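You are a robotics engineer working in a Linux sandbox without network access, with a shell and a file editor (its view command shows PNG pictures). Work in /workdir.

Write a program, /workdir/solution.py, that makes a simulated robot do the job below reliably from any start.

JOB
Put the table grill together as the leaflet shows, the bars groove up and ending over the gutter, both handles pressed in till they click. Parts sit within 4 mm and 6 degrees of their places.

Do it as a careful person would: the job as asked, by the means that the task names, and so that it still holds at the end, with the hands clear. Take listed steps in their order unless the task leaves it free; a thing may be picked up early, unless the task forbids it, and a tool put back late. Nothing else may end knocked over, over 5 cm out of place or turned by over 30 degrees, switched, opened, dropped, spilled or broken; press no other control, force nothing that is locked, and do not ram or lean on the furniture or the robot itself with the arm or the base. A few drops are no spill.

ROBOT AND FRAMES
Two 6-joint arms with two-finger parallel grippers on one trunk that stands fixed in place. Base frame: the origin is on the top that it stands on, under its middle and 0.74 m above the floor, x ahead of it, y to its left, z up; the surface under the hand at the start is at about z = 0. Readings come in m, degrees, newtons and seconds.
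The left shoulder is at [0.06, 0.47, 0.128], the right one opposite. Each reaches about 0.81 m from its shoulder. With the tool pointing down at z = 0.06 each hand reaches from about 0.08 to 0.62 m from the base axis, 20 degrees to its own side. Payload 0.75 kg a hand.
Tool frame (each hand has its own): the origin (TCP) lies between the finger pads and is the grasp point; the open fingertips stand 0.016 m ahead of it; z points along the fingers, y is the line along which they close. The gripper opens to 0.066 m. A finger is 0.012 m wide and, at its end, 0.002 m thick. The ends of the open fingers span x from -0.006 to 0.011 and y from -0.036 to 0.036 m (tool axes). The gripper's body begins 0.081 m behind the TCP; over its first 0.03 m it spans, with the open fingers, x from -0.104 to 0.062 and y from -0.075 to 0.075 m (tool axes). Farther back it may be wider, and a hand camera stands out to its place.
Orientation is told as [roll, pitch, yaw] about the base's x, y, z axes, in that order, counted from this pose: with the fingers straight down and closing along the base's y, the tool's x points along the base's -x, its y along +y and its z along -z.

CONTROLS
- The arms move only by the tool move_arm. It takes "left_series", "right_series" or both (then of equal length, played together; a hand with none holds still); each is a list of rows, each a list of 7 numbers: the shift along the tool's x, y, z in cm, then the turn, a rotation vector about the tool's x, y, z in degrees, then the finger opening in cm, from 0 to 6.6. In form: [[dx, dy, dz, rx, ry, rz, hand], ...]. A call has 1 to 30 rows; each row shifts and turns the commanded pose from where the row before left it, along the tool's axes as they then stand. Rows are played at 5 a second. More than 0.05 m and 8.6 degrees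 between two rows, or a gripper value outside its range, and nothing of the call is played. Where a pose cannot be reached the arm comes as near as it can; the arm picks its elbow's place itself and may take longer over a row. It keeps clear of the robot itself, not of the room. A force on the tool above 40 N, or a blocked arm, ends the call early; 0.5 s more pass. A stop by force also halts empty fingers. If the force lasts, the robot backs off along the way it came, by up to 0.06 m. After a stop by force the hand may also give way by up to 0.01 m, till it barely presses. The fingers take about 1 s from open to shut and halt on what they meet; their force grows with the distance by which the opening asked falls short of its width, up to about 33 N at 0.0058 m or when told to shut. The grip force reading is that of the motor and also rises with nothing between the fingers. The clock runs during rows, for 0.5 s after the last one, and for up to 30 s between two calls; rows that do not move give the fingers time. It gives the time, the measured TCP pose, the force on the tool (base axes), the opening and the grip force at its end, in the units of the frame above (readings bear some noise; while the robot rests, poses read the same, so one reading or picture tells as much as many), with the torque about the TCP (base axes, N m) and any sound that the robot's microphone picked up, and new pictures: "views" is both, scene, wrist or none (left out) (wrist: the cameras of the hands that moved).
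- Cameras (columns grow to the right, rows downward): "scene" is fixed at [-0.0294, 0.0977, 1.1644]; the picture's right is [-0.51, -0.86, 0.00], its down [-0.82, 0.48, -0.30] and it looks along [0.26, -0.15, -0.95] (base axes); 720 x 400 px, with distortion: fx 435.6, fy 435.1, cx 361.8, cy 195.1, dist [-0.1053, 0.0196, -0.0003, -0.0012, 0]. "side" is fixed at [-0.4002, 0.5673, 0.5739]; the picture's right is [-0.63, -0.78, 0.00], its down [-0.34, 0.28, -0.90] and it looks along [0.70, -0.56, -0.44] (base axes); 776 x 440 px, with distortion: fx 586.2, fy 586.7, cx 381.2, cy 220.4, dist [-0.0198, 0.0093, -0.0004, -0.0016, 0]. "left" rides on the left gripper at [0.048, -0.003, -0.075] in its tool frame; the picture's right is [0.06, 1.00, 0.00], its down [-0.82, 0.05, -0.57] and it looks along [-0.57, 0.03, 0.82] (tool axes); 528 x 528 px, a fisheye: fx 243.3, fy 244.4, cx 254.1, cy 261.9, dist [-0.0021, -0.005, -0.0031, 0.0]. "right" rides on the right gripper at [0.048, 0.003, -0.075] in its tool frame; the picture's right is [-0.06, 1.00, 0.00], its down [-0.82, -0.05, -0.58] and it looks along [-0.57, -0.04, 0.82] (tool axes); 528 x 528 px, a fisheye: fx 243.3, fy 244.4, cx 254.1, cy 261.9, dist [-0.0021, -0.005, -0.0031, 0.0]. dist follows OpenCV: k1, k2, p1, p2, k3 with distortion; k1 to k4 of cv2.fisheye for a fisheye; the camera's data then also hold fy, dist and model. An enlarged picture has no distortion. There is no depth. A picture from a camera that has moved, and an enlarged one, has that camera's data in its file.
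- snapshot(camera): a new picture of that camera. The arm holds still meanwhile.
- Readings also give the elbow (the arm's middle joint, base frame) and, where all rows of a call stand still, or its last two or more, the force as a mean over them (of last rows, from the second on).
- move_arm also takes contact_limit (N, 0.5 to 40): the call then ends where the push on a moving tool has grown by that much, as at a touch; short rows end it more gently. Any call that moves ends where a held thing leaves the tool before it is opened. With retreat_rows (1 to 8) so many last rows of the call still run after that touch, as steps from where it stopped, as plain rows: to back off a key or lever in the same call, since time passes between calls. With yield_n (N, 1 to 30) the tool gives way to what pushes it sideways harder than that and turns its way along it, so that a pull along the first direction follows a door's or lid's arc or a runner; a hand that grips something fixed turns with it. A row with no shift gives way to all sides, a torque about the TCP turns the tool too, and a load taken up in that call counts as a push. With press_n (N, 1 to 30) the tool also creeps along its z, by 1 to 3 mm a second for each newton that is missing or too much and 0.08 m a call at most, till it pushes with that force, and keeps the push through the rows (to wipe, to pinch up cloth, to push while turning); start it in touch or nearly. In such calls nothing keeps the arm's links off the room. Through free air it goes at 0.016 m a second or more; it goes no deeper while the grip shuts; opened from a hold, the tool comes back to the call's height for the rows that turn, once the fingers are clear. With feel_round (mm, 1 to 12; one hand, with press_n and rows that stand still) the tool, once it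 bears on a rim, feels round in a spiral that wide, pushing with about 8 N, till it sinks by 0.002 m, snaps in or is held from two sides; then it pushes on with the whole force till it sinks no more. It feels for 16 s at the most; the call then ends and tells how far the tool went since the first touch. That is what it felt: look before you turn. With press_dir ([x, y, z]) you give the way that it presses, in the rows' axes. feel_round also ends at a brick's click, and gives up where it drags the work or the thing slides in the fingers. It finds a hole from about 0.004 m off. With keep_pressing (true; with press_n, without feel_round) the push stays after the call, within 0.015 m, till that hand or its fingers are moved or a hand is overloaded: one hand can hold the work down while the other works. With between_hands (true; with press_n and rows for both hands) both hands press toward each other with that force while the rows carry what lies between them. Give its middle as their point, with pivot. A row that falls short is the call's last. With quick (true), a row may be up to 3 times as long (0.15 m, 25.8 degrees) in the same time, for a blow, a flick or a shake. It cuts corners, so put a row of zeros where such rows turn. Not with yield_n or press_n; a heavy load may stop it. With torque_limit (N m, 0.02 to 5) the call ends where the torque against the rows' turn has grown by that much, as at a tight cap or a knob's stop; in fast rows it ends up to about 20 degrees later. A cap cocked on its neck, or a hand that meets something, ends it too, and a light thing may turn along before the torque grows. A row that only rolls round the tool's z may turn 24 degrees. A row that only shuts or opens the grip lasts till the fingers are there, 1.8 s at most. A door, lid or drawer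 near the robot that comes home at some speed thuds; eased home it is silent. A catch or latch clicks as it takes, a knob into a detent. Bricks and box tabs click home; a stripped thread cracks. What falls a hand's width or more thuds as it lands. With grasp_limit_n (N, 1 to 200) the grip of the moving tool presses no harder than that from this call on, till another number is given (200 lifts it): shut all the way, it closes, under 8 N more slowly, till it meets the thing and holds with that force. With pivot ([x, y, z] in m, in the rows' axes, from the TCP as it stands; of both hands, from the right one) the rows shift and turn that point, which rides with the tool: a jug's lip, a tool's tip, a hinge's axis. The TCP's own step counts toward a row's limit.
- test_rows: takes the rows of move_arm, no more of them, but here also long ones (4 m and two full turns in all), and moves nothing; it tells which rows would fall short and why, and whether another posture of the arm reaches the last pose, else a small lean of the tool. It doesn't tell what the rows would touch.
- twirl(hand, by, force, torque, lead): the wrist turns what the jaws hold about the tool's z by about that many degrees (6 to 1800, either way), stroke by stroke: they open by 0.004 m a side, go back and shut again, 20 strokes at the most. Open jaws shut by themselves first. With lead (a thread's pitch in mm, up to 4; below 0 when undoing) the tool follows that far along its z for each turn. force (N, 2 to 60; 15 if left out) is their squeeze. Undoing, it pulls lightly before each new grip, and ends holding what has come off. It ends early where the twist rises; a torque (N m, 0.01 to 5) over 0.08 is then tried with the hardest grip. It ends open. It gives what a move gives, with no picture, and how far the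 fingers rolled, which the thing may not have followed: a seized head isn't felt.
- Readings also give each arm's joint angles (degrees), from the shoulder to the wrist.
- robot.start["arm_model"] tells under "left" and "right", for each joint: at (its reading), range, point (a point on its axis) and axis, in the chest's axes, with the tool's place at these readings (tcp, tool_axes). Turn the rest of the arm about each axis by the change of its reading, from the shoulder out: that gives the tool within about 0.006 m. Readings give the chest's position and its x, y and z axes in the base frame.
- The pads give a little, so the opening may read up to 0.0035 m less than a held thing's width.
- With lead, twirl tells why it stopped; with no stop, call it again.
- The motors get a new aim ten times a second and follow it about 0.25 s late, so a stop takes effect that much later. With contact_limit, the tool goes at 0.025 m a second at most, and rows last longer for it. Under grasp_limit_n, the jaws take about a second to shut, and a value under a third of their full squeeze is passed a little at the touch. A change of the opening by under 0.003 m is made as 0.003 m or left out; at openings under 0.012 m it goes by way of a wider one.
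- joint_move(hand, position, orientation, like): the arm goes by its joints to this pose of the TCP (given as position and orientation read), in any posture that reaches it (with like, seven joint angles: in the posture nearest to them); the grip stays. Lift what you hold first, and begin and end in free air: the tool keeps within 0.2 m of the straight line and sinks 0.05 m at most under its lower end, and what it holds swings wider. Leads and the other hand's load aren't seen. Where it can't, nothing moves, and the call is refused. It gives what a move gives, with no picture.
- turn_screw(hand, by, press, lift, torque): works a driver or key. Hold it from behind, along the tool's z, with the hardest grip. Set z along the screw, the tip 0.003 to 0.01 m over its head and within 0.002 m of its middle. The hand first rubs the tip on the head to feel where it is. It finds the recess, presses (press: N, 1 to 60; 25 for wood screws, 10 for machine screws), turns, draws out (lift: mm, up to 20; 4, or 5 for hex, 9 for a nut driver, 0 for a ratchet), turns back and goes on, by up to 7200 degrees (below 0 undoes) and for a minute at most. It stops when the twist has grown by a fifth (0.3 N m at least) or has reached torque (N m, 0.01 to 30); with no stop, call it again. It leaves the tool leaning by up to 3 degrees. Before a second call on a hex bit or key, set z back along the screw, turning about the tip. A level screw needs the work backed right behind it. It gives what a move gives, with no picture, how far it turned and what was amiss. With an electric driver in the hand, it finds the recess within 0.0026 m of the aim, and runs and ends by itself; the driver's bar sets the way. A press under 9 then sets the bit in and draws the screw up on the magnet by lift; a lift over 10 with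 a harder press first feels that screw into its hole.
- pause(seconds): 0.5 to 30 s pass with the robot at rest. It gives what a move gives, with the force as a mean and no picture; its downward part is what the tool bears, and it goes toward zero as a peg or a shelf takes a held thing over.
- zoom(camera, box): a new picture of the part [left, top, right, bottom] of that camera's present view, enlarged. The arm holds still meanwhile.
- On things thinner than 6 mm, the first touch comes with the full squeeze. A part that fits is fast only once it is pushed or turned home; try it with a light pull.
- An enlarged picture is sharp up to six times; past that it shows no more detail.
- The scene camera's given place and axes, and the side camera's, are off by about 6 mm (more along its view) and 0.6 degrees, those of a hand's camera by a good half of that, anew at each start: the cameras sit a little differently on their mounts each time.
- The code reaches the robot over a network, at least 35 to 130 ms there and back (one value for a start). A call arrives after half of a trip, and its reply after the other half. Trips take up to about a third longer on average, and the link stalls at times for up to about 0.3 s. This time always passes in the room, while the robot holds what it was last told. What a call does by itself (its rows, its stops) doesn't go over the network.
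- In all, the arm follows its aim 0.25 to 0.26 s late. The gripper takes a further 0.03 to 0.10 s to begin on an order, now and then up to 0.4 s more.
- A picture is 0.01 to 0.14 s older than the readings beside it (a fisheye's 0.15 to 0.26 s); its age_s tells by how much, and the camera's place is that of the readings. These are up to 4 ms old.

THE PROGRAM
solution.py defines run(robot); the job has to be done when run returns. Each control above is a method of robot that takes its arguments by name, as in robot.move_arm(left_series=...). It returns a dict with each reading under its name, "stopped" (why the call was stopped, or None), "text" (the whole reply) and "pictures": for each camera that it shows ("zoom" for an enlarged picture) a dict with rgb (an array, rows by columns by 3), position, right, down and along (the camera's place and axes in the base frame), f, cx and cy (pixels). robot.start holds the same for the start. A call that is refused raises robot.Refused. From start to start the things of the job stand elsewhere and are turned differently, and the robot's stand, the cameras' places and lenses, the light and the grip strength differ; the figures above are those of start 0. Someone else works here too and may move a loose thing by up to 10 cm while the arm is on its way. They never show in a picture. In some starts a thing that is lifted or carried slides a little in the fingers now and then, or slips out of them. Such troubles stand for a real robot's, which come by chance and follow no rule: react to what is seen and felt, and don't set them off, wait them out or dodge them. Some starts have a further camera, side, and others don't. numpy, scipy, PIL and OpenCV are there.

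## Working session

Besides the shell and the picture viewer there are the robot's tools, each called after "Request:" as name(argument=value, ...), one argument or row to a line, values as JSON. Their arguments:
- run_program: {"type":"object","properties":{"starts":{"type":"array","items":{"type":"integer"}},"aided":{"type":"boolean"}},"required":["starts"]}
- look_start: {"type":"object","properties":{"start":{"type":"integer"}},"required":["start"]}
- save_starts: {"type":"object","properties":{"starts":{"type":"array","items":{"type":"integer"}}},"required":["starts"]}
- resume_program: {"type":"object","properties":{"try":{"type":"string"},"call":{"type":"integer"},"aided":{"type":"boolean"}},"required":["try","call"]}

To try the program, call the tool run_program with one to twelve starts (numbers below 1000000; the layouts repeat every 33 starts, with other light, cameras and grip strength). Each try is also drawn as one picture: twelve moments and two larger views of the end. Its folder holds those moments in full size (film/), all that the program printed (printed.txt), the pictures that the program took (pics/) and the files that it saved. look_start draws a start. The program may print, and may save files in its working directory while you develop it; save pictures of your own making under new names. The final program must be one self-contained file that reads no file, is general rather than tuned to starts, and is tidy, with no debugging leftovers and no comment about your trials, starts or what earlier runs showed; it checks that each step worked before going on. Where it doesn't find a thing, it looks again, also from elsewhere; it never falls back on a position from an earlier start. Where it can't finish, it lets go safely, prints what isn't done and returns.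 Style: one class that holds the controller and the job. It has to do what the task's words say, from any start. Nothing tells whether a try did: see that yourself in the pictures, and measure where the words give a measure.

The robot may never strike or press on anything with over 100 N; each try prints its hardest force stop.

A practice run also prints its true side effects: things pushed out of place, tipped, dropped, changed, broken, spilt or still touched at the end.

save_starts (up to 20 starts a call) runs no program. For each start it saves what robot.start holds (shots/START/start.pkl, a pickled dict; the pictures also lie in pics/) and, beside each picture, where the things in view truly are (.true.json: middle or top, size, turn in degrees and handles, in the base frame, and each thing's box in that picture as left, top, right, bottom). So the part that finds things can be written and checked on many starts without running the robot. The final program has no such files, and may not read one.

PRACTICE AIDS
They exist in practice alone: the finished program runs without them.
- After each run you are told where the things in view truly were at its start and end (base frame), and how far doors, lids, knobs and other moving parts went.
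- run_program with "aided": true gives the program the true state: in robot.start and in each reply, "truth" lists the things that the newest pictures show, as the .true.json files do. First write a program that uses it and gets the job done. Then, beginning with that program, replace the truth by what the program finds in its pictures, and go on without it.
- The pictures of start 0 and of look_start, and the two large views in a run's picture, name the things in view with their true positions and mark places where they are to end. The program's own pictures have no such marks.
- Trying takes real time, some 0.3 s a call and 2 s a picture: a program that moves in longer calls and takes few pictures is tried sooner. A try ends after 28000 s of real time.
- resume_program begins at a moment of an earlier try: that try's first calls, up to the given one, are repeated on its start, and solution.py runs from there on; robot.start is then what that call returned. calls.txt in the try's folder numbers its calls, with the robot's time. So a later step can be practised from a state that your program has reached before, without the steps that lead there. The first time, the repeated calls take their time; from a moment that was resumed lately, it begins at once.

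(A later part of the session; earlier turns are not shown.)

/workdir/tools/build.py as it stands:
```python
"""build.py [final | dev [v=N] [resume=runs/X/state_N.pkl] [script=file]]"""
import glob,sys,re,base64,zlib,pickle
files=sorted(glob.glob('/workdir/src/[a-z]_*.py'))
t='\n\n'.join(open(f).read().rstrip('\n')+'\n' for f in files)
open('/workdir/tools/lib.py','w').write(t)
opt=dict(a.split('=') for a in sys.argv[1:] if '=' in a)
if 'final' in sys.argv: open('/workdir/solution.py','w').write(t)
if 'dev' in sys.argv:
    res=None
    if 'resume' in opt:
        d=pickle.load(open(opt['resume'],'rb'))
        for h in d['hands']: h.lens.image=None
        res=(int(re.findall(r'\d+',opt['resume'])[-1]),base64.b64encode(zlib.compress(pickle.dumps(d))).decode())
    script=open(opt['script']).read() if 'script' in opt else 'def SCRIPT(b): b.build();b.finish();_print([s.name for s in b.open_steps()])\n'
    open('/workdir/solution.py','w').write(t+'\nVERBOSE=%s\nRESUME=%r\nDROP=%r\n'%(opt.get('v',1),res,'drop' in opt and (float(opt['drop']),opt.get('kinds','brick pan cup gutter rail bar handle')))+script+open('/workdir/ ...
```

Request:
run_program(
  starts=[32,155,132,133,134,135,136,137,140,141,146,150],
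)

```text
start 32: the program ran to its end; ended at 1353 s after 728 calls; force stops 0; side effects: none; picture: runs/044_start32/film.png
truly, at the start (base frame, m): grill firebox middle [0.24, -0.143, 0.051], turned 5.0 degrees; fire brick middle [0.313, -0.314, 0.01], turned -2.0 degrees; fire brick middle [0.357, -0.421, 0.01], turned -4.0 degrees; ember pan middle [0.286, -0.539, 0.01], turned -4.0 degrees; grease cup middle [0.458, -0.339, 0.017], turned -5.0 degrees; grease gutter middle [0.522, -0.335, 0.009], turned -90.0 degrees; notched rail middle [0.46, 0.2, 0.02], turned -90.0 degrees; notched rail middle [0.55, 0.203, 0.015], turned -91.0 degrees; grooved grill bar middle [0.315, 0.295, 0.019], turned -90.0 degrees; grooved grill bar middle [0.218, 0.355, 0.009], turned 100.0 degrees; grooved grill bar middle [0.315, 0.219, 0.019], turned -90.0 degrees; grooved grill bar middle [0.315, 0.181, 0.019], turned -90.0 degrees; grooved grill bar middle [0.315, 0.143, 0.019], turned -90.0 degrees; grooved grill bar middle [0.315, 0.105, 0.019], turned -90.0 degrees; wooden grill handle middle [0.521, 0.006, 0.007], turned -124.0 degrees; wooden grill handle middle [0.584, -0.318, 0.007], turned -5.0 degrees
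truly, at the end (base frame, m): grill firebox middle [0.24, -0.139, 0.051], turned 5.0 degrees; fire brick middle [0.234, -0.082, 0.042], turned 5.0 degrees; fire brick middle [0.243, -0.151, 0.042], turned 5.0 degrees; ember pan middle [0.239, -0.115, 0.062], turned 5.0 degrees; grease cup middle [0.344, -0.213, 0.039], turned -46.0 degrees; grease gutter middle [0.247, -0.215, 0.075], turned 5.0 degrees; notched rail middle [0.243, -0.171, 0.093], turned -175.0 degrees; notched rail middle [0.234, -0.062, 0.098], turned 5.0 degrees; grooved grill bar middle [0.144, -0.135, 0.108], turned 5.0 degrees; grooved grill bar middle [0.296, -0.12, 0.108], turned -175.0 degrees; grooved grill bar middle [0.334, -0.119, 0.108], turned -175.0 degrees; grooved grill bar middle [0.258, -0.124, 0.108], turned -175.0 degrees; grooved grill bar middle [0.22, -0.128, 0.108], turned 5.0 degrees; grooved grill bar middle [0.182, -0.13, 0.108], turned -175.0 degrees; wooden grill handle middle [0.105, -0.128, 0.104], turned -175.0 degrees; wooden grill handle middle [0.372, -0.106, 0.104], turned 5.0 degrees
upper rail: the rail has shifted in the fingers
The grill is put together.

start 155: the program ran to its end; ended at 1375 s after 745 calls; force stops 0; side effects: none; picture: runs/044_start155/film.png
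truly, at the start (base frame, m): grill firebox middle [0.294, -0.09, 0.051], turned 83.0 degrees; fire brick middle [0.339, -0.309, 0.01], turned 3.0 degrees; fire brick middle [0.32, -0.382, 0.01], turned 0.0 degrees; ember pan middle [0.353, -0.539, 0.01], turned -137.0 degrees; grease cup middle [0.586, -0.409, 0.017], turned -52.0 degrees; grease gutter middle [0.515, -0.283, 0.009], turned -93.0 degrees; notched rail middle [0.453, 0.185, 0.02], turned -84.0 degrees; notched rail middle [0.574, 0.206, 0.015], turned -92.0 degrees; grooved grill bar middle [0.315, 0.295, 0.019], turned -90.0 degrees; grooved grill bar middle [0.315, 0.257, 0.019], turned -90.0 degrees; grooved grill bar middle [0.198, 0.36, 0.009], turned 96.0 degrees; grooved grill bar middle [0.315, 0.181, 0.019], turned -90.0 degrees; grooved grill bar middle [0.315, 0.143, 0.019], turned -90.0 degrees; grooved grill bar middle [0.315, 0.105, 0.019], turned -90.0 degrees; wooden grill handle middle [0.48, -0.099, 0.038], turned -143.0 degrees; wooden grill handle middle [0.527, 0.025, 0.007], turned 88.0 degrees
truly, at the end (base frame, m): grill firebox middle [0.294, -0.09, 0.051], turned 83.0 degrees; fire brick middle [0.237, -0.082, 0.042], turned -97.0 degrees; fire brick middle [0.306, -0.093, 0.042], turned 83.0 degrees; ember pan middle [0.272, -0.086, 0.062], turned -98.0 degrees; grease cup middle [0.387, -0.005, 0.039], turned -179.0 degrees; grease gutter middle [0.37, -0.099, 0.075], turned -97.0 degrees; notched rail middle [0.327, -0.094, 0.093], turned -97.0 degrees; notched rail middle [0.218, -0.081, 0.098], turned -97.0 degrees; grooved grill bar middle [0.279, -0.107, 0.108], turned 83.0 degrees; grooved grill bar middle [0.274, -0.145, 0.108], turned 83.0 degrees; grooved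 grill bar middle [0.282, -0.069, 0.108], turned -97.0 degrees; grooved grill bar middle [0.267, -0.182, 0.108], turned -97.0 degrees; grooved grill bar middle [0.288, -0.032, 0.108], turned 83.0 degrees; grooved grill bar middle [0.292, 0.006, 0.108], turned -97.0 degrees; wooden grill handle middle [0.254, -0.22, 0.104], turned -97.0 degrees; wooden grill handle middle [0.289, 0.046, 0.104], turned 82.0 degrees
grease cup: the cup is not where it was seen
lower rail: stopped in row 4 (left hand): the arm was blocked; the commanded pose is now the measured one
lower rail: the rail has shifted in the fingers
The grill is put together.

start 132: the program ran to its end; ended at 1903 s after 999 calls; force stops 0; side effects: none; picture: runs/044_start132/film.png
truly, at the start (base frame, m): grill firebox middle [0.232, -0.052, 0.051], turned 10.0 degrees; fire brick middle [0.289, -0.236, 0.01], turned -3.0 degrees; fire brick middle [0.167, -0.317, 0.01], turned 0.0 degrees; ember pan middle [0.338, -0.515, 0.01], turned -50.0 degrees; grease cup middle [0.438, -0.044, 0.017], turned 95.0 degrees; grease gutter middle [0.557, -0.311, 0.009], turned -108.0 degrees; notched rail middle [0.46, 0.25, 0.02], turned -90.0 degrees; notched rail middle [0.546, 0.283, 0.015], turned -74.0 degrees; grooved grill bar middle [0.438, 0.437, 0.009], turned -89.0 degrees; grooved grill bar middle [0.315, 0.307, 0.019], turned -90.0 degrees; grooved grill bar middle [0.315, 0.269, 0.019], turned -90.0 degrees; grooved grill bar middle [0.315, 0.231, 0.019], turned -90.0 degrees; grooved grill bar middle [0.315, 0.193, 0.019], turned -90.0 degrees; grooved grill bar middle [0.315, 0.155, 0.019], turned -90.0 degrees; wooden grill handle middle [0.522, 0.06, 0.007],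 turned 81.0 degrees; wooden grill handle middle [0.584, -0.125, 0.011], turned -119.0 degrees
truly, at the end (base frame, m): grill firebox middle [0.232, -0.052, 0.051], turned 10.0 degrees; fire brick middle [0.234, -0.064, 0.042], turned -170.0 degrees; fire brick middle [0.221, 0.005, 0.042], turned 10.0 degrees; ember pan middle [0.226, -0.029, 0.062], turned 10.0 degrees; grease cup middle [0.34, -0.116, 0.039], turned -60.0 degrees; grease gutter middle [0.244, -0.126, 0.075], turned 10.0 degrees; notched rail middle [0.237, -0.084, 0.093], turned -170.0 degrees; notched rail middle [0.218, 0.024, 0.098], turned -170.0 degrees; grooved grill bar middle [0.135, -0.053, 0.108], turned -171.0 degrees; grooved grill bar middle [0.323, -0.022, 0.108], turned -171.0 degrees; grooved grill bar middle [0.285, -0.029, 0.108], turned 9.0 degrees; grooved grill bar middle [0.247, -0.034, 0.108], turned 9.0 degrees; grooved grill bar middle [0.21, -0.039, 0.108], turned -171.0 degrees; grooved grill bar middle [0.173, -0.049, 0.108], turned 9.0 degrees; wooden grill handle middle [0.36, -0.007, 0.104], turned 10.0 degrees; wooden grill handle middle [0.096, -0.052, 0.104], turned -171.0 degrees
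brick 1: the brick has slipped out of the fingers
grease cup: the cup has slipped out of the fingers
grease cup: the cup has slipped out of the fingers
bar 1: the bar has slipped out of the fingers
bar 6: the bar has slipped out of the fingers
The grill is put together.

start 133: the program ran to its end; ended at 1478 s after 780 calls; force stops 0; side effects: none; picture: runs/044_start133/film.png
truly, at the start (base frame, m): grill firebox middle [0.311, 0.049, 0.051], turned 178.0 degrees; fire brick middle [0.188, -0.161, 0.01], turned -10.0 degrees; fire brick middle [0.416, -0.264, 0.01], turned -91.0 degrees; ember pan middle [0.256, -0.384, 0.01], turned 78.0 degrees; grease cup middle [0.592, -0.317, 0.017], turned -88.0 degrees; grease gutter middle [0.516, -0.213, 0.009], turned -89.0 degrees; notched rail middle [0.442, 0.314, 0.015], turned -90.0 degrees; notched rail middle [0.51, 0.3, 0.02], turned -90.0 degrees; grooved grill bar middle [0.315, 0.395, 0.019], turned -90.0 degrees; grooved grill bar middle [0.315, 0.357, 0.019], turned -90.0 degrees; grooved grill bar middle [0.315, 0.319, 0.019], turned -90.0 degrees; grooved grill bar middle [0.615, 0.361, 0.009], turned 16.0 degrees; grooved grill bar middle [0.315, 0.243, 0.019], turned -90.0 degrees; grooved grill bar middle [0.315, 0.205, 0.019], turned -90.0 degrees; wooden grill handle middle [0.525, 0.043, 0.04], turned -90.0 degrees; wooden grill handle middle [0.537, 0.103, 0.007], turned -154.0 degrees
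truly, at the end (base frame, m): grill firebox middle [0.31, 0.045, 0.051], turned 178.0 degrees; fire brick middle [0.311, 0.057, 0.042], turned 178.0 degrees; fire brick middle [0.307, -0.012, 0.042], turned 178.0 degrees; ember pan middle [0.309, 0.022, 0.062], turned -2.0 degrees; grease cup middle [0.216, 0.129, 0.039], turned 13.0 degrees; grease gutter middle [0.313, 0.122, 0.075], turned -2.0 degrees; notched rail middle [0.312, 0.077, 0.093], turned -2.0 degrees; notched rail middle [0.309, -0.033, 0.098], turned -2.0 degrees; grooved grill bar middle [0.291, 0.031, 0.108], turned -2.0 degrees; grooved grill bar middle [0.367, 0.031, 0.108], turned 178.0 degrees; grooved grill bar middle [0.329, 0.029, 0.108], turned -2.0 degrees; grooved grill bar middle [0.405, 0.028, 0.108], turned -2.0 degrees; grooved grill bar middle [0.215, 0.033, 0.108], turned 178.0 degrees; grooved grill bar middle [0.253, 0.032, 0.108], turned 178.0 degrees; wooden grill handle middle [0.443, 0.019, 0.104], turned -2.0 degrees; wooden grill handle middle [0.175, 0.026, 0.104], turned 179.0 degrees
brick 1: the brick does not sit right
The grill is put together.

start 134: the program ran to its end; ended at 1520 s after 778 calls; force stops 0; side effects: none; picture: runs/044_start134/film.png
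truly, at the start (base frame, m): grill firebox middle [0.267, 0.077, 0.051], turned -178.0 degrees; fire brick middle [0.383, -0.112, 0.01], turned 2.0 degrees; fire brick middle [0.307, -0.185, 0.01], turned 2.0 degrees; ember pan middle [0.179, -0.295, 0.01], turned -178.0 degrees; grease cup middle [0.48, 0.019, 0.017], turned -44.0 degrees; grease gutter middle [0.48, -0.297, 0.009], turned -176.0 degrees; notched rail middle [0.426, 0.392, 0.002], turned -90.0 degrees; notched rail middle [0.51, 0.4, 0.02], turned -90.0 degrees; grooved grill bar middle [0.259, 0.59, 0.009], turned -163.0 degrees; grooved grill bar middle [0.315, 0.457, 0.019], turned -90.0 degrees; grooved grill bar middle [0.315, 0.419, 0.019], turned -90.0 degrees; grooved grill bar middle [0.571, 0.363, 0.009], turned 15.0 degrees; grooved grill bar middle [0.315, 0.343, 0.019], turned -90.0 degrees; grooved grill bar middle [0.315, 0.305, 0.019], turned -90.0 degrees; wooden grill handle middle [0.525, 0.231, 0.007], turned 91.0 degrees; wooden grill handle middle [0.555, 0.021, 0.007], turned 177.0 degrees
truly, at the end (base frame, m): grill firebox middle [0.266, 0.075, 0.051], turned -178.0 degrees; fire brick middle [0.267, 0.087, 0.042], turned -178.0 degrees; fire brick middle [0.269, 0.018, 0.042], turned 2.0 degrees; ember pan middle [0.267, 0.051, 0.062], turned 2.0 degrees; grease cup middle [0.168, 0.153, 0.039], turned 2.0 degrees; grease gutter middle [0.265, 0.151, 0.075], turned -178.0 degrees; notched rail middle [0.266, 0.107, 0.093], turned -178.0 degrees; notched rail middle [0.27, -0.002, 0.098], turned 2.0 degrees; grooved grill bar middle [0.324, 0.061, 0.108], turned -178.0 degrees; grooved grill bar middle [0.173, 0.057, 0.108], turned -178.0 degrees; grooved grill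 bar middle [0.21, 0.059, 0.108], turned -178.0 degrees; grooved grill bar middle [0.362, 0.063, 0.108], turned -178.0 degrees; grooved grill bar middle [0.248, 0.06, 0.108], turned -178.0 degrees; grooved grill bar middle [0.286, 0.06, 0.108], turned 2.0 degrees; wooden grill handle middle [0.401, 0.057, 0.104], turned 2.0 degrees; wooden grill handle middle [0.133, 0.048, 0.104], turned 1.0 degrees
lower rail: the rail had to be pushed free
The grill is put together.

start 135: the program ran to its end; ended at 1311 s after 725 calls; force stops 0; side effects: none; picture: runs/044_start135/film.png
truly, at the start (base frame, m): grill firebox middle [0.2, 0.061, 0.051], turned -97.0 degrees; fire brick middle [0.299, -0.15, 0.01], turned 1.0 degrees; fire brick middle [0.317, -0.253, 0.01], turned 9.0 degrees; ember pan middle [0.313, -0.42, 0.01], turned 20.0 degrees; grease cup middle [0.589, -0.034, 0.017], turned 95.0 degrees; grease gutter middle [0.495, -0.168, 0.009], turned -108.0 degrees; notched rail middle [0.438, 0.342, 0.015], turned -89.0 degrees; notched rail middle [0.51, 0.35, 0.02], turned -90.0 degrees; grooved grill bar middle [0.315, 0.445, 0.019], turned -90.0 degrees; grooved grill bar middle [0.326, 0.569, 0.009], turned -89.0 degrees; grooved grill bar middle [0.315, 0.369, 0.019], turned -90.0 degrees; grooved grill bar middle [0.315, 0.331, 0.019], turned -90.0 degrees; grooved grill bar middle [0.315, 0.293, 0.019], turned -90.0 degrees; grooved grill bar middle [0.315, 0.255, 0.019], turned -90.0 degrees; wooden grill handle middle [0.384, 0.135, 0.007], turned -170.0 degrees; wooden grill handle middle [0.568, 0.202, 0.007], turned 167.0 degrees
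truly, at the end (base frame, m): grill firebox middle [0.2, 0.061, 0.051], turned -97.0 degrees; fire brick middle [0.257, 0.054, 0.042], turned -97.0 degrees; fire brick middle [0.188, 0.064, 0.042], turned 84.0 degrees; ember pan middle [0.223, 0.059, 0.062], turned 84.0 degrees; grease cup middle [0.108, -0.025, 0.039], turned 14.0 degrees; grease gutter middle [0.124, 0.07, 0.075], turned -97.0 degrees; notched rail middle [0.168, 0.065, 0.093], turned 83.0 degrees; notched rail middle [0.277, 0.052, 0.098], turned 83.0 degrees; grooved grill bar middle [0.226, 0.154, 0.108], turned -97.0 degrees; grooved grill bar middle [0.221, 0.116, 0.108], turned -97.0 degrees; grooved grill bar middle [0.216, 0.078, 0.108], turned -97.0 degrees; grooved grill bar middle [0.212, 0.04, 0.108], turned -97.0 degrees; grooved grill bar middle [0.203, -0.035, 0.108], turned 83.0 degrees; grooved grill bar middle [0.208, 0.003, 0.108], turned 83.0 degrees; wooden grill handle middle [0.238, 0.192, 0.104], turned 84.0 degrees; wooden grill handle middle [0.207, -0.074, 0.104], turned 84.0 degrees
The grill is put together.

start 136: the program ran to its end; ended at 1427 s after 741 calls; force stops 1, the hardest at 46 N; side effects: none; picture: runs/044_start136/film.png
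truly, at the start (base frame, m): grill firebox middle [0.33, 0.029, 0.051], turned -88.0 degrees; fire brick middle [0.34, -0.19, 0.01], turned 2.0 degrees; fire brick middle [0.337, -0.284, 0.01], turned -12.0 degrees; ember pan middle [0.358, -0.478, 0.01], turned 69.0 degrees; grease cup middle [0.58, -0.268, 0.017], turned 99.0 degrees; grease gutter middle [0.5, -0.196, 0.009], turned 92.0 degrees; notched rail middle [0.46, 0.3, 0.02], turned -90.0 degrees; notched rail middle [0.549, 0.313, 0.015], turned -99.0 degrees; grooved grill bar middle [0.347, 0.448, 0.007], turned -48.0 degrees; grooved grill bar middle [0.315, 0.357, 0.019], turned -90.0 degrees; grooved grill bar middle [0.315, 0.319, 0.019], turned -90.0 degrees; grooved grill bar middle [0.315, 0.281, 0.019], turned -90.0 degrees; grooved grill bar middle [0.315, 0.243, 0.019], turned -90.0 degrees; grooved grill bar middle [0.315, 0.205, 0.019], turned -90.0 degrees; wooden grill handle middle [0.525, 0.043, 0.04], turned -90.0 degrees; wooden grill handle middle [0.548, 0.131, 0.007], turned 19.0 degrees
truly, at the end (base frame, m): grill firebox middle [0.33, 0.03, 0.051], turned -88.0 degrees; fire brick middle [0.388, 0.03, 0.042], turned 92.0 degrees; fire brick middle [0.318, 0.03, 0.042], turned 92.0 degrees; ember pan middle [0.353, 0.031, 0.062], turned 92.0 degrees; grease cup middle [0.252, -0.068, 0.039], turned 132.0 degrees; grease gutter middle [0.253, 0.028, 0.075], turned -88.0 degrees; notched rail middle [0.298, 0.029, 0.093], turned 92.0 degrees; notched rail middle [0.407, 0.031, 0.098], turned -88.0 degrees; grooved grill bar middle [0.348, -0.065, 0.108], turned 91.0 degrees; grooved grill bar middle [0.341, 0.125, 0.108], turned -89.0 degrees; grooved grill bar middle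 [0.343, 0.087, 0.108], turned 91.0 degrees; grooved grill bar middle [0.344, 0.049, 0.108], turned 91.0 degrees; grooved grill bar middle [0.344, 0.011, 0.108], turned -89.0 degrees; grooved grill bar middle [0.347, -0.027, 0.108], turned -89.0 degrees; wooden grill handle middle [0.349, 0.164, 0.104], turned -88.0 degrees; wooden grill handle middle [0.357, -0.104, 0.104], turned 92.0 degrees
bar 6: stopped in row 1 (left hand): the force on the tool passed its limit at 46 N (the readings are from after the stop); the commanded pose is now the measured one
The grill is put together.

start 137: the program ran to its end; ended at 1398 s after 775 calls; force stops 0; side effects: none; picture: runs/044_start137/film.png
truly, at the start (base frame, m): grill firebox middle [0.339, -0.1, 0.051], turned -95.0 degrees; fire brick middle [0.287, -0.298, 0.01], turned -3.0 degrees; fire brick middle [0.32, -0.382, 0.01], turned 0.0 degrees; ember pan middle [0.323, -0.518, 0.01], turned -19.0 degrees; grease cup middle [0.523, -0.453, 0.017], turned 19.0 degrees; grease gutter middle [0.533, -0.299, 0.009], turned -81.0 degrees; notched rail middle [0.46, 0.2, 0.02], turned -90.0 degrees; notched rail middle [0.51, 0.2, 0.02], turned -90.0 degrees; grooved grill bar middle [0.315, 0.295, 0.019], turned -90.0 degrees; grooved grill bar middle [0.262, 0.39, 0.009], turned 85.0 degrees; grooved grill bar middle [0.315, 0.219, 0.019], turned -90.0 degrees; grooved grill bar middle [0.315, 0.181, 0.019], turned -90.0 degrees; grooved grill bar middle [0.315, 0.143, 0.019], turned -90.0 degrees; grooved grill bar middle [0.655, 0.249, 0.009], turned 23.0 degrees; wooden grill handle middle [0.552, -0.005, 0.007], turned -175.0 degrees; wooden grill handle middle [0.567, -0.202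, 0.007], turned -91.0 degrees
truly, at the end (base frame, m): grill firebox middle [0.339, -0.1, 0.051], turned -95.0 degrees; fire brick middle [0.396, -0.105, 0.042], turned 85.0 degrees; fire brick middle [0.327, -0.098, 0.042], turned 85.0 degrees; ember pan middle [0.363, -0.102, 0.062], turned 85.0 degrees; grease cup middle [0.25, -0.189, 0.039], turned 15.0 degrees; grease gutter middle [0.263, -0.093, 0.075], turned 85.0 degrees; notched rail middle [0.307, -0.097, 0.093], turned -95.0 degrees; notched rail middle [0.417, -0.106, 0.098], turned -95.0 degrees; grooved grill bar middle [0.36, -0.006, 0.108], turned 85.0 degrees; grooved grill bar middle [0.357, -0.044, 0.108], turned -95.0 degrees; grooved grill bar middle [0.347, -0.196, 0.108], turned -95.0 degrees; grooved grill bar middle [0.348, -0.158, 0.108], turned -95.0 degrees; grooved grill bar middle [0.351, -0.12, 0.108], turned -95.0 degrees; grooved grill bar middle [0.356, -0.082, 0.108], turned 85.0 degrees; wooden grill handle middle [0.35, -0.235, 0.104], turned 85.0 degrees; wooden grill handle middle [0.372, 0.032, 0.104], turned -95.0 degrees
The grill is put together.

start 140: the program ran to its end; ended at 1358 s after 724 calls; force stops 0; side effects: none; picture: runs/044_start140/film.png
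truly, at the start (base frame, m): grill firebox middle [0.233, 0.04, 0.051], turned -86.0 degrees; fire brick middle [0.27, -0.15, 0.01], turned 0.0 degrees; fire brick middle [0.148, -0.224, 0.01], turned -4.0 degrees; ember pan middle [0.299, -0.377, 0.01], turned -161.0 degrees; grease cup middle [0.662, -0.118, 0.017], turned 37.0 degrees; grease gutter middle [0.497, -0.193, 0.009], turned -92.0 degrees; notched rail middle [0.4, 0.362, 0.02], turned -84.0 degrees; notched rail middle [0.487, 0.367, 0.015], turned -85.0 degrees; grooved grill bar middle [0.239, 0.526, 0.007], turned -115.0 degrees; grooved grill bar middle [0.265, 0.407, 0.019], turned -90.0 degrees; grooved grill bar middle [0.265, 0.369, 0.019], turned -90.0 degrees; grooved grill bar middle [0.265, 0.331, 0.019], turned -90.0 degrees; grooved grill bar middle [0.265, 0.293, 0.019], turned -90.0 degrees; grooved grill bar middle [0.265, 0.255, 0.019], turned -90.0 degrees; wooden grill handle middle [0.414, 0.144, 0.007], turned -130.0 degrees; wooden grill handle middle [0.432, -0.026, 0.007], turned 162.0 degrees
truly, at the end (base frame, m): grill firebox middle [0.234, 0.04, 0.051], turned -86.0 degrees; fire brick middle [0.291, 0.043, 0.042], turned -86.0 degrees; fire brick middle [0.221, 0.04, 0.042], turned 94.0 degrees; ember pan middle [0.256, 0.04, 0.062], turned -87.0 degrees; grease cup middle [0.158, -0.062, 0.039], turned 23.0 degrees; grease gutter middle [0.157, 0.033, 0.075], turned 93.0 degrees; notched rail middle [0.201, 0.038, 0.093], turned -86.0 degrees; notched rail middle [0.311, 0.045, 0.098], turned 94.0 degrees; grooved grill bar middle [0.256, -0.054, 0.108], turned -86.0 degrees; grooved grill bar middle [0.252, -0.016, 0.108], turned -86.0 degrees; grooved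 grill bar middle [0.25, 0.022, 0.108], turned -86.0 degrees; grooved grill bar middle [0.242, 0.136, 0.108], turned -86.0 degrees; grooved grill bar middle [0.245, 0.098, 0.108], turned -86.0 degrees; grooved grill bar middle [0.246, 0.06, 0.108], turned -86.0 degrees; wooden grill handle middle [0.247, 0.175, 0.104], turned 93.0 degrees; wooden grill handle middle [0.265, -0.092, 0.104], turned -87.0 degrees
ember pan: the pan does not sit right
lower rail: the rail has shifted in the fingers
The grill is put together.

start 141: the program ran to its end; ended at 1543 s after 815 calls; force stops 0; side effects: none; picture: runs/044_start141/film.png
truly, at the start (base frame, m): grill firebox middle [0.299, 0.013, 0.051], turned 171.0 degrees; fire brick middle [0.215, -0.205, 0.01], turned 2.0 degrees; fire brick middle [0.324, -0.294, 0.01], turned 0.0 degrees; ember pan middle [0.389, -0.408, 0.01], turned -9.0 degrees; grease cup middle [0.443, -0.186, 0.017], turned -148.0 degrees; grease gutter middle [0.555, -0.179, 0.009], turned 106.0 degrees; notched rail middle [0.44, 0.287, 0.015], turned -89.0 degrees; notched rail middle [0.51, 0.3, 0.02], turned -90.0 degrees; grooved grill bar middle [0.452, 0.504, 0.009], turned -66.0 degrees; grooved grill bar middle [0.315, 0.357, 0.019], turned -90.0 degrees; grooved grill bar middle [0.315, 0.319, 0.019], turned -90.0 degrees; grooved grill bar middle [0.315, 0.281, 0.019], turned -90.0 degrees; grooved grill bar middle [0.315, 0.243, 0.019], turned -90.0 degrees; grooved grill bar middle [0.315, 0.205, 0.019], turned -90.0 degrees; wooden grill handle middle [0.613, 0.238, 0.008], turned -80.0 degrees; wooden grill handle middle [0.575, 0.373, 0.007], turned -93.0 degrees
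truly, at the end (base frame, m): grill firebox middle [0.299, 0.013, 0.051], turned 171.0 degrees; fire brick middle [0.291, -0.044, 0.042], turned 171.0 degrees; fire brick middle [0.302, 0.025, 0.042], turned 171.0 degrees; ember pan middle [0.295, -0.01, 0.062], turned 171.0 degrees; grease cup middle [0.218, 0.108, 0.039], turned -66.0 degrees; grease gutter middle [0.313, 0.088, 0.075], turned 171.0 degrees; notched rail middle [0.305, 0.044, 0.093], turned 171.0 degrees; notched rail middle [0.287, -0.064, 0.098], turned -9.0 degrees; grooved grill bar middle [0.391, -0.018, 0.108], turned -9.0 degrees; grooved grill bar middle [0.203, 0.012, 0.108], turned -9.0 degrees; grooved grill bar middle [0.241, 0.007, 0.108], turned 171.0 degrees; grooved grill bar middle [0.279, 0.001, 0.108], turned -9.0 degrees; grooved grill bar middle [0.354, -0.011, 0.108], turned -9.0 degrees; grooved grill bar middle [0.316, -0.004, 0.108], turned 171.0 degrees; wooden grill handle middle [0.163, 0.012, 0.104], turned 171.0 degrees; wooden grill handle middle [0.428, -0.031, 0.104], turned 171.0 degrees
bar 5: the bar has slipped out of the fingers
The grill is put together.

start 146: the program ran to its end; ended at 1487 s after 778 calls; force stops 0; side effects: none; picture: runs/044_start146/film.png
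truly, at the start (base frame, m): grill firebox middle [0.354, 0.006, 0.051], turned -85.0 degrees; fire brick middle [0.229, -0.21, 0.01], turned -1.0 degrees; fire brick middle [0.332, -0.297, 0.01], turned 1.0 degrees; ember pan middle [0.369, -0.415, 0.01], turned 10.0 degrees; grease cup middle [0.434, -0.207, 0.017], turned -1.0 degrees; grease gutter middle [0.524, -0.217, 0.009], turned -89.0 degrees; notched rail middle [0.46, 0.3, 0.02], turned -90.0 degrees; notched rail middle [0.51, 0.3, 0.02], turned -90.0 degrees; grooved grill bar middle [0.315, 0.395, 0.019], turned -90.0 degrees; grooved grill bar middle [0.315, 0.357, 0.019], turned -90.0 degrees; grooved grill bar middle [0.315, 0.319, 0.019], turned -90.0 degrees; grooved grill bar middle [0.288, 0.483, 0.009], turned -86.0 degrees; grooved grill bar middle [0.315, 0.243, 0.019], turned -90.0 degrees; grooved grill bar middle [0.315, 0.205, 0.019], turned -90.0 degrees; wooden grill handle middle [0.57, 0.238, 0.007], turned 82.0 degrees; wooden grill handle middle [0.525, -0.023, 0.04], turned -90.0 degrees
truly, at the end (base frame, m): grill firebox middle [0.354, 0.006, 0.051], turned -85.0 degrees; fire brick middle [0.411, 0.011, 0.042], turned -85.0 degrees; fire brick middle [0.342, 0.006, 0.042], turned 95.0 degrees; ember pan middle [0.377, 0.009, 0.062], turned -85.0 degrees; grease cup middle [0.281, -0.096, 0.039], turned 20.0 degrees; grease gutter middle [0.279, 0.0, 0.075], turned 94.0 degrees; notched rail middle [0.431, 0.013, 0.098], turned -85.0 degrees; notched rail middle [0.321, 0.004, 0.093], turned 95.0 degrees; grooved grill bar middle [0.366, 0.027, 0.108], turned 95.0 degrees; grooved grill bar middle [0.363, 0.065, 0.108], turned 95.0 degrees; grooved grill bar middle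 [0.378, -0.087, 0.108], turned 95.0 degrees; grooved grill bar middle [0.36, 0.103, 0.108], turned -85.0 degrees; grooved grill bar middle [0.37, -0.011, 0.108], turned -85.0 degrees; grooved grill bar middle [0.374, -0.049, 0.108], turned -85.0 degrees; wooden grill handle middle [0.365, 0.142, 0.104], turned -85.0 degrees; wooden grill handle middle [0.388, -0.125, 0.104], turned -85.0 degrees
gutter: the gutter does not sit right
bar 6: the bar has slipped out of the fingers
The grill is put together.

start 150: the program ran to its end; ended at 1528 s after 768 calls; force stops 0; side effects: none; picture: runs/044_start150/film.png
truly, at the start (base frame, m): grill firebox middle [0.267, -0.047, 0.051], turned 180.0 degrees; fire brick middle [0.242, -0.247, 0.01], turned 157.0 degrees; fire brick middle [0.292, -0.389, 0.01], turned -19.0 degrees; ember pan middle [0.292, -0.52, 0.01], turned -6.0 degrees; grease cup middle [0.516, -0.2, 0.017], turned -43.0 degrees; grease gutter middle [0.505, -0.362, 0.009], turned -110.0 degrees; notched rail middle [0.46, 0.2, 0.02], turned -90.0 degrees; notched rail middle [0.509, 0.216, 0.02], turned -90.0 degrees; grooved grill bar middle [0.3, 0.414, 0.009], turned -95.0 degrees; grooved grill bar middle [0.315, 0.257, 0.019], turned -90.0 degrees; grooved grill bar middle [0.315, 0.219, 0.019], turned -90.0 degrees; grooved grill bar middle [0.315, 0.181, 0.019], turned -90.0 degrees; grooved grill bar middle [0.315, 0.143, 0.019], turned -90.0 degrees; grooved grill bar middle [0.315, 0.105, 0.019], turned -90.0 degrees; wooden grill handle middle [0.576, 0.194, 0.007], turned 114.0 degrees; wooden grill handle middle [0.505, -0.007, 0.007], turned -85.0 degrees
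truly, at the end (base frame, m): grill firebox middle [0.267, -0.048, 0.051], turned 180.0 degrees; fire brick middle [0.267, -0.036, 0.042], turned 180.0 degrees; fire brick middle [0.267, -0.105, 0.042], turned 0.0 degrees; ember pan middle [0.265, -0.07, 0.062], turned -1.0 degrees; grease cup middle [0.171, 0.034, 0.039], turned -118.0 degrees; grease gutter middle [0.267, 0.029, 0.075], turned 0.0 degrees; notched rail middle [0.267, -0.125, 0.098], turned 0.0 degrees; notched rail middle [0.267, -0.015, 0.093], turned 0.0 degrees; grooved grill bar middle [0.362, -0.064, 0.108], turned 0.0 degrees; grooved grill bar middle [0.324, -0.064, 0.108], turned 0.0 degrees; grooved grill bar middle [0.21, -0.062, 0.108], turned 0.0 degrees; grooved grill bar middle [0.248, -0.064, 0.108], turned 0.0 degrees; grooved grill bar middle [0.286, -0.063, 0.108], turned 180.0 degrees; grooved grill bar middle [0.172, -0.063, 0.108], turned 0.0 degrees; wooden grill handle middle [0.133, -0.07, 0.104], turned 0.0 degrees; wooden grill handle middle [0.401, -0.071, 0.104], turned 0.0 degrees
brick 2: the brick is not where it was seen
The grill is put together.
```

```bash
cd /workdir && export OMP_NUM_THREADS=1; cmp solution.py tools/final_044.py; cat tools/ends.py; python3 tools/ends.py <<'E'
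32 | 240 -139 5 | 234 -82 243 -151 239 -115 344 -213 247 -215 243 -171 234 -62 144 -135 296 -120 334 -119 258 -124 220 -128 182 -130 105 -128 372 -106
155 | 294 -90 83 | 237 -82 306 -93 272 -86 387 -5 370 -99 327 -94 218 -81 279 -107 274 -145 282 -69 267 -182 288 -32 292 6 254 -220 289 46
132 | 232 -52 10 | 234 -64 221 5 226 -29 340 -116 244 -126 237 -84 218 24 135 -53 323 -22 285 -29 247 -34 210 -39 173 -49 360 -7 96 -52
133 | 310 45 178 | 311 57 307 -12 309 22 216 129 313 122 312 77 309 -33 291 31 367 31 329 29 405 28 215 33 253 32 443 19 175 26
134 | 266 75 -178 | 267 87 269 18 267 51 168 153 265 151 266 107 270 -2 324 61 173 57 210 59 362 63 248 60 286 60 401 57 133 48
135 | 200 61 -97 | 257 54 188 64 223 59 108 -25 124 70 168 65 277 52 226 154 221 116 216 78 212 40 203 -35 208 3 238 192 207 -74
136 | 330 30 -88 | 388 30 318 30 353 31 252 -68 253 28 298 29 407 31 348 -65 341 125 343 87 344 49 344 11 347 -27 349 164 357 -104
137 | 339 -100 -95 | 396 -105 327 -98 363 -102 250 -189 263 -93 307 -97 417 -106 360 -6 357 -44 347 -196 348 -158 351 -120 356 -82 350 -235 372 32
140 | 234 40 -86 | 291 43 221 40 256 40 158 -62 157 33 201 38 311 45 256 -54 252 -16 250 22 242 136 245 98 246 60 247 175 265 -92
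141 | 299 13 171 | 291 -44 302 25 295 -10 218 108 313 88 305 44 287 -64 391 -18 203 12 241 7 279 1 354 -11 316 -4 163 12 428 -31
146 | 354 6 -85 | 411 11 342 6 377 9 281 -96 279 0 431 13 321 4 366 27 363 65 378 -87 360 103 370 -11 374 -49 365 142 388 -125
150 | 267 -48 180 | 267 -36 267 -105 265 -70 171 34 267 29 267 -125 267 -15 362 -64 324 -64 210 -62 248 -64 286 -63 172 -63 133 -70 401 -71
E
```

```text
"""Checks end positions typed from a reply. Line: start | fb x y yaw | x y of brick,brick,pan,cup,gutter,rail,rail,6 bars,2 handles (mm)"""
import sys,numpy as np
S=[[(0,-35.5),(0,35.5)]]*2+[[(0,0)],[(96,-104)],[(0,-99.5)]]+[[(0,55),(0,-55)]]*2+[[(x,-8) for x in(-95,-57,-19,19,57,95)]]*6+[[(-134,0),(134,0)]]*2
N='brick brick pan cup gutter rail rail bar bar bar bar bar bar handle handle'.split()
for line in sys.stdin:
    v=[float(x) for x in line.replace('|',' ').split()]
    if not v: continue
    P=np.array(v[4:]).reshape(-1,2);assert len(P)==15,(v[0],len(P))
    def offs(yaw):
        a=np.radians(yaw);R=np.array([[np.cos(a),-np.sin(a)],[np.sin(a),np.cos(a)]]);o=np.array(v[1:3])+22.7*R[:,1]
        return np.array([min(((p-o)@R-s for s in np.array(ss)),key=np.linalg.norm) for p,ss in zip(P,S)])
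    d=min((offs(v[3]+e) for e in np.arange(-.5,.51,.1)),key=lambda d:(d[[5,6,13,14]]**2).sum()+(d[7:13,0]**2).sum())
    n=np.linalg.norm(d,axis=1);print(int(v[0]),'worst %.1f'%n.max(),' '.join('%s(%.1f,%.1f)'%(N[i],*d[i]) for i in range(15) if n[i]>2.2))
32 worst 2.9 bar(-0.3,-2.8) bar(0.3,-2.5)
155 worst 2.0 
132 worst 2.2 pan(-2.0,1.0)
133 worst 2.2 bar(-0.3,-2.2)
134 worst 2.0 
135 worst 1.7 
136 worst 1.5 
137 worst 1.4 
140 worst 1.9 
141 worst 2.0 
146 worst 1.7 
150 worst 2.0 
```

```bash
cd /workdir && ls runs/044_start136 runs/044_start136/film | head -40; ls runs/044_start136/pics | wc -l; grep -n -i "stop\|thud\|block" runs/044_start136/calls.txt runs/044_start155/calls.txt | cut -c1-260 | head; head -5 runs/044_start136/calls.txt | cut -c1-200; df -h /workdir | tail -1
```

```text
runs/044_start136:
calls.txt
film
film.png
pics
printed.txt
solution.py

runs/044_start136/film:
00_0s.png
01_51s.png
02_111s.png
03_164s.png
04_234s.png
05_331s.png
06_513s.png
07_709s.png
08_878s.png
09_1027s.png
10_1267s.png
11_1427s.png
434
1 4.4 s move_arm
2 8.6 s move_arm
3 13.6 s move_arm
4 18.6 s move_arm
5 18.6 s snapshot
/dev/vda        252G   15G   67G  18% /
```

View /workdir/runs/044_start32/film.png

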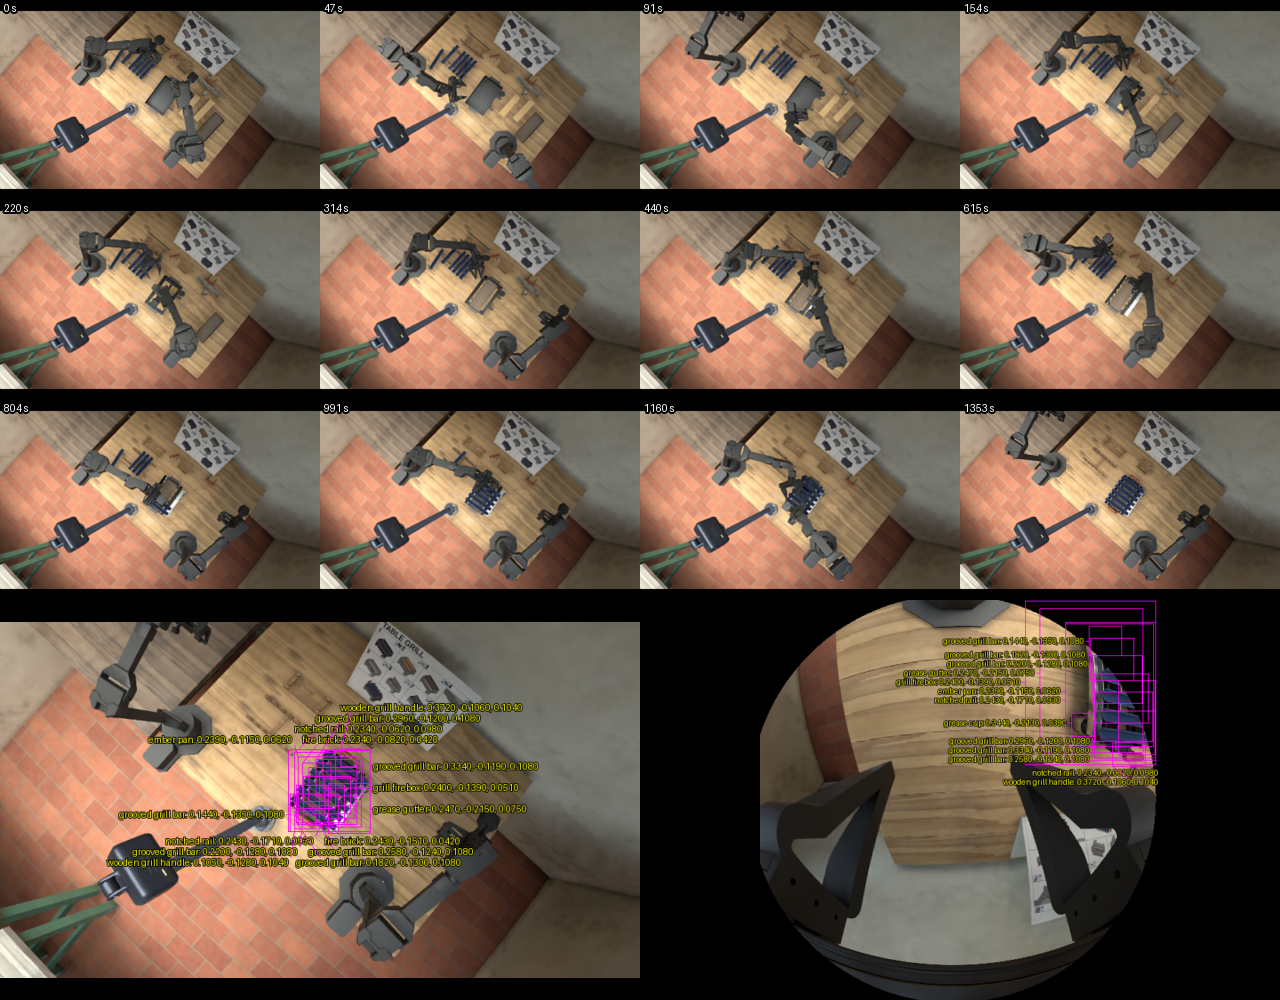

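```bash
cd /workdir && cat runs/044_start136/printed.txt; ls runs/044_start136/pics | sed -n '330,380p' | tr '\n' ' '; echo; awk '{print}' runs/044_start136/calls.txt | sed -n '560,660p' | awk '{printf "%s:%s:%s ", $1,$2,substr($4,1,4)}'; echo; cat runs/044_start136/pics/$(ls runs/044_start136/pics | grep json | sed -n 170p)
```

```text
bar 6: stopped in row 1 (left hand): the force on the tool passed its limit at 46 N (the readings are from after the stop); the commanded pose is now the measured one
The grill is put together.
597_left.png 598_zoom.json 598_zoom.png 600_left.json 600_left.png 601_zoom.json 601_zoom.png 605_left.json 605_left.png 614_right.json 614_right.png 615_zoom.json 615_zoom.png 616_left.json 616_left.png 622_right.json 622_right.png 634_left.json 634_left.png 635_zoom.json 635_zoom.png 636_right.json 636_right.png 648_left.json 648_left.png 649_zoom.json 649_zoom.png 650_right.json 650_right.png 653_left.json 653_left.png 657_right.json 657_right.png 660_left.json 660_left.png 661_zoom.json 661_zoom.png 663_left.json 663_left.png 664_zoom.json 664_zoom.png 667_left.json 667_left.png 680_right.json 680_right.png 681_zoom.json 681_zoom.png 682_left.json 682_left.png 695_left.json 695_left.png 
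560:1074.2:move 561:1075.6:move 562:1075.7:snap 563:1075.8:zoom 564:1075.9:snap 565:1077.6:move 566:1082.1:move 567:1086.5:move 568:1090.9:move 569:1091.0:snap 570:1092.8:move 571:1095.0:move 572:1096.6:move 573:1098.0:move 574:1100.8:move 575:1105.0:move 576:1109.3:move 577:1114.6:move 578:1119.8:move 579:1125.1:move 580:1126.8:move 581:1126.8:snap 582:1127.0:zoom 583:1127.1:snap 584:1128.8:move 585:1130.4:move 586:1131.2:move 587:1132.0:move 588:1132.8:move 589:1134.6:move 590:1136.2:move 591:1137.0:move 592:1138.4:move 593:1141.2:move 594:1141.3:snap 595:1141.4:zoom 596:1141.5:snap 597:1145.8:move 598:1148.7:move 599:1148.8:snap 600:1152.5:move 601:1157.6:move 602:1159.0:move 603:1159.1:snap 604:1165.0:move 605:1169.7:move 606:1169.8:snap 607:1169.9:zoom 608:1172.7:move 609:1172.8:snap 610:1172.9:zoom 611:1175.9:move 612:1178.8:move 613:1178.8:snap 614:1180.7:move 615:1181.6:move 616:1182.4:move 617:1183.2:move 618:1185.3:move 619:1186.1:move 620:1186.9:move 621:1188.3:move 622:1190.9:move 623:1197.4:move 624:1203.0:move 625:1203.0:snap 626:1203.2:zoom 627:1203.3:snap 628:1205.0:move 629:1206.7:move 630:1207.4:move 631:1208.2:move 632:1209.0:move 633:1210.8:move 634:1212.6:move 635:1214.4:move 636:1216.0:move 637:1217.4:move 638:1218.8:move 639:1219.6:move 640:1219.6:snap 641:1219.8:snap 642:1219.9:zoom 643:1221.8:move 644:1224.6:move 645:1224.7:snap 646:1224.9:snap 647:1225.0:zoom 648:1230.7:move 649:1235.9:move 650:1237.9:move 651:1238.7:move 652:1240.5:move 653:1242.3:move 654:1244.3:move 655:1245.5:move 656:1247.7:move 657:1249.0:move 658:1253.5:move 659:1254.9:move 660:1255.0:snap 
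{"position": [0.2524, -0.2283, 0.327], "right": [0.8004, 0.5274, 0.2851], "down": [0.5782, -0.5529, -0.6], "along": [-0.1588, 0.645, -0.7474], "f": 243.3, "cx": 254.1, "cy": 261.9, "fy": 244.4, "dist": [-0.0021, -0.005, -0.0031, 0.0], "model": "fisheye", "age_s": 0.176}
```

```bash
cd /workdir && export OMP_NUM_THREADS=1; python3 tools/build.py dev v=2
```

```text
(no output)
```

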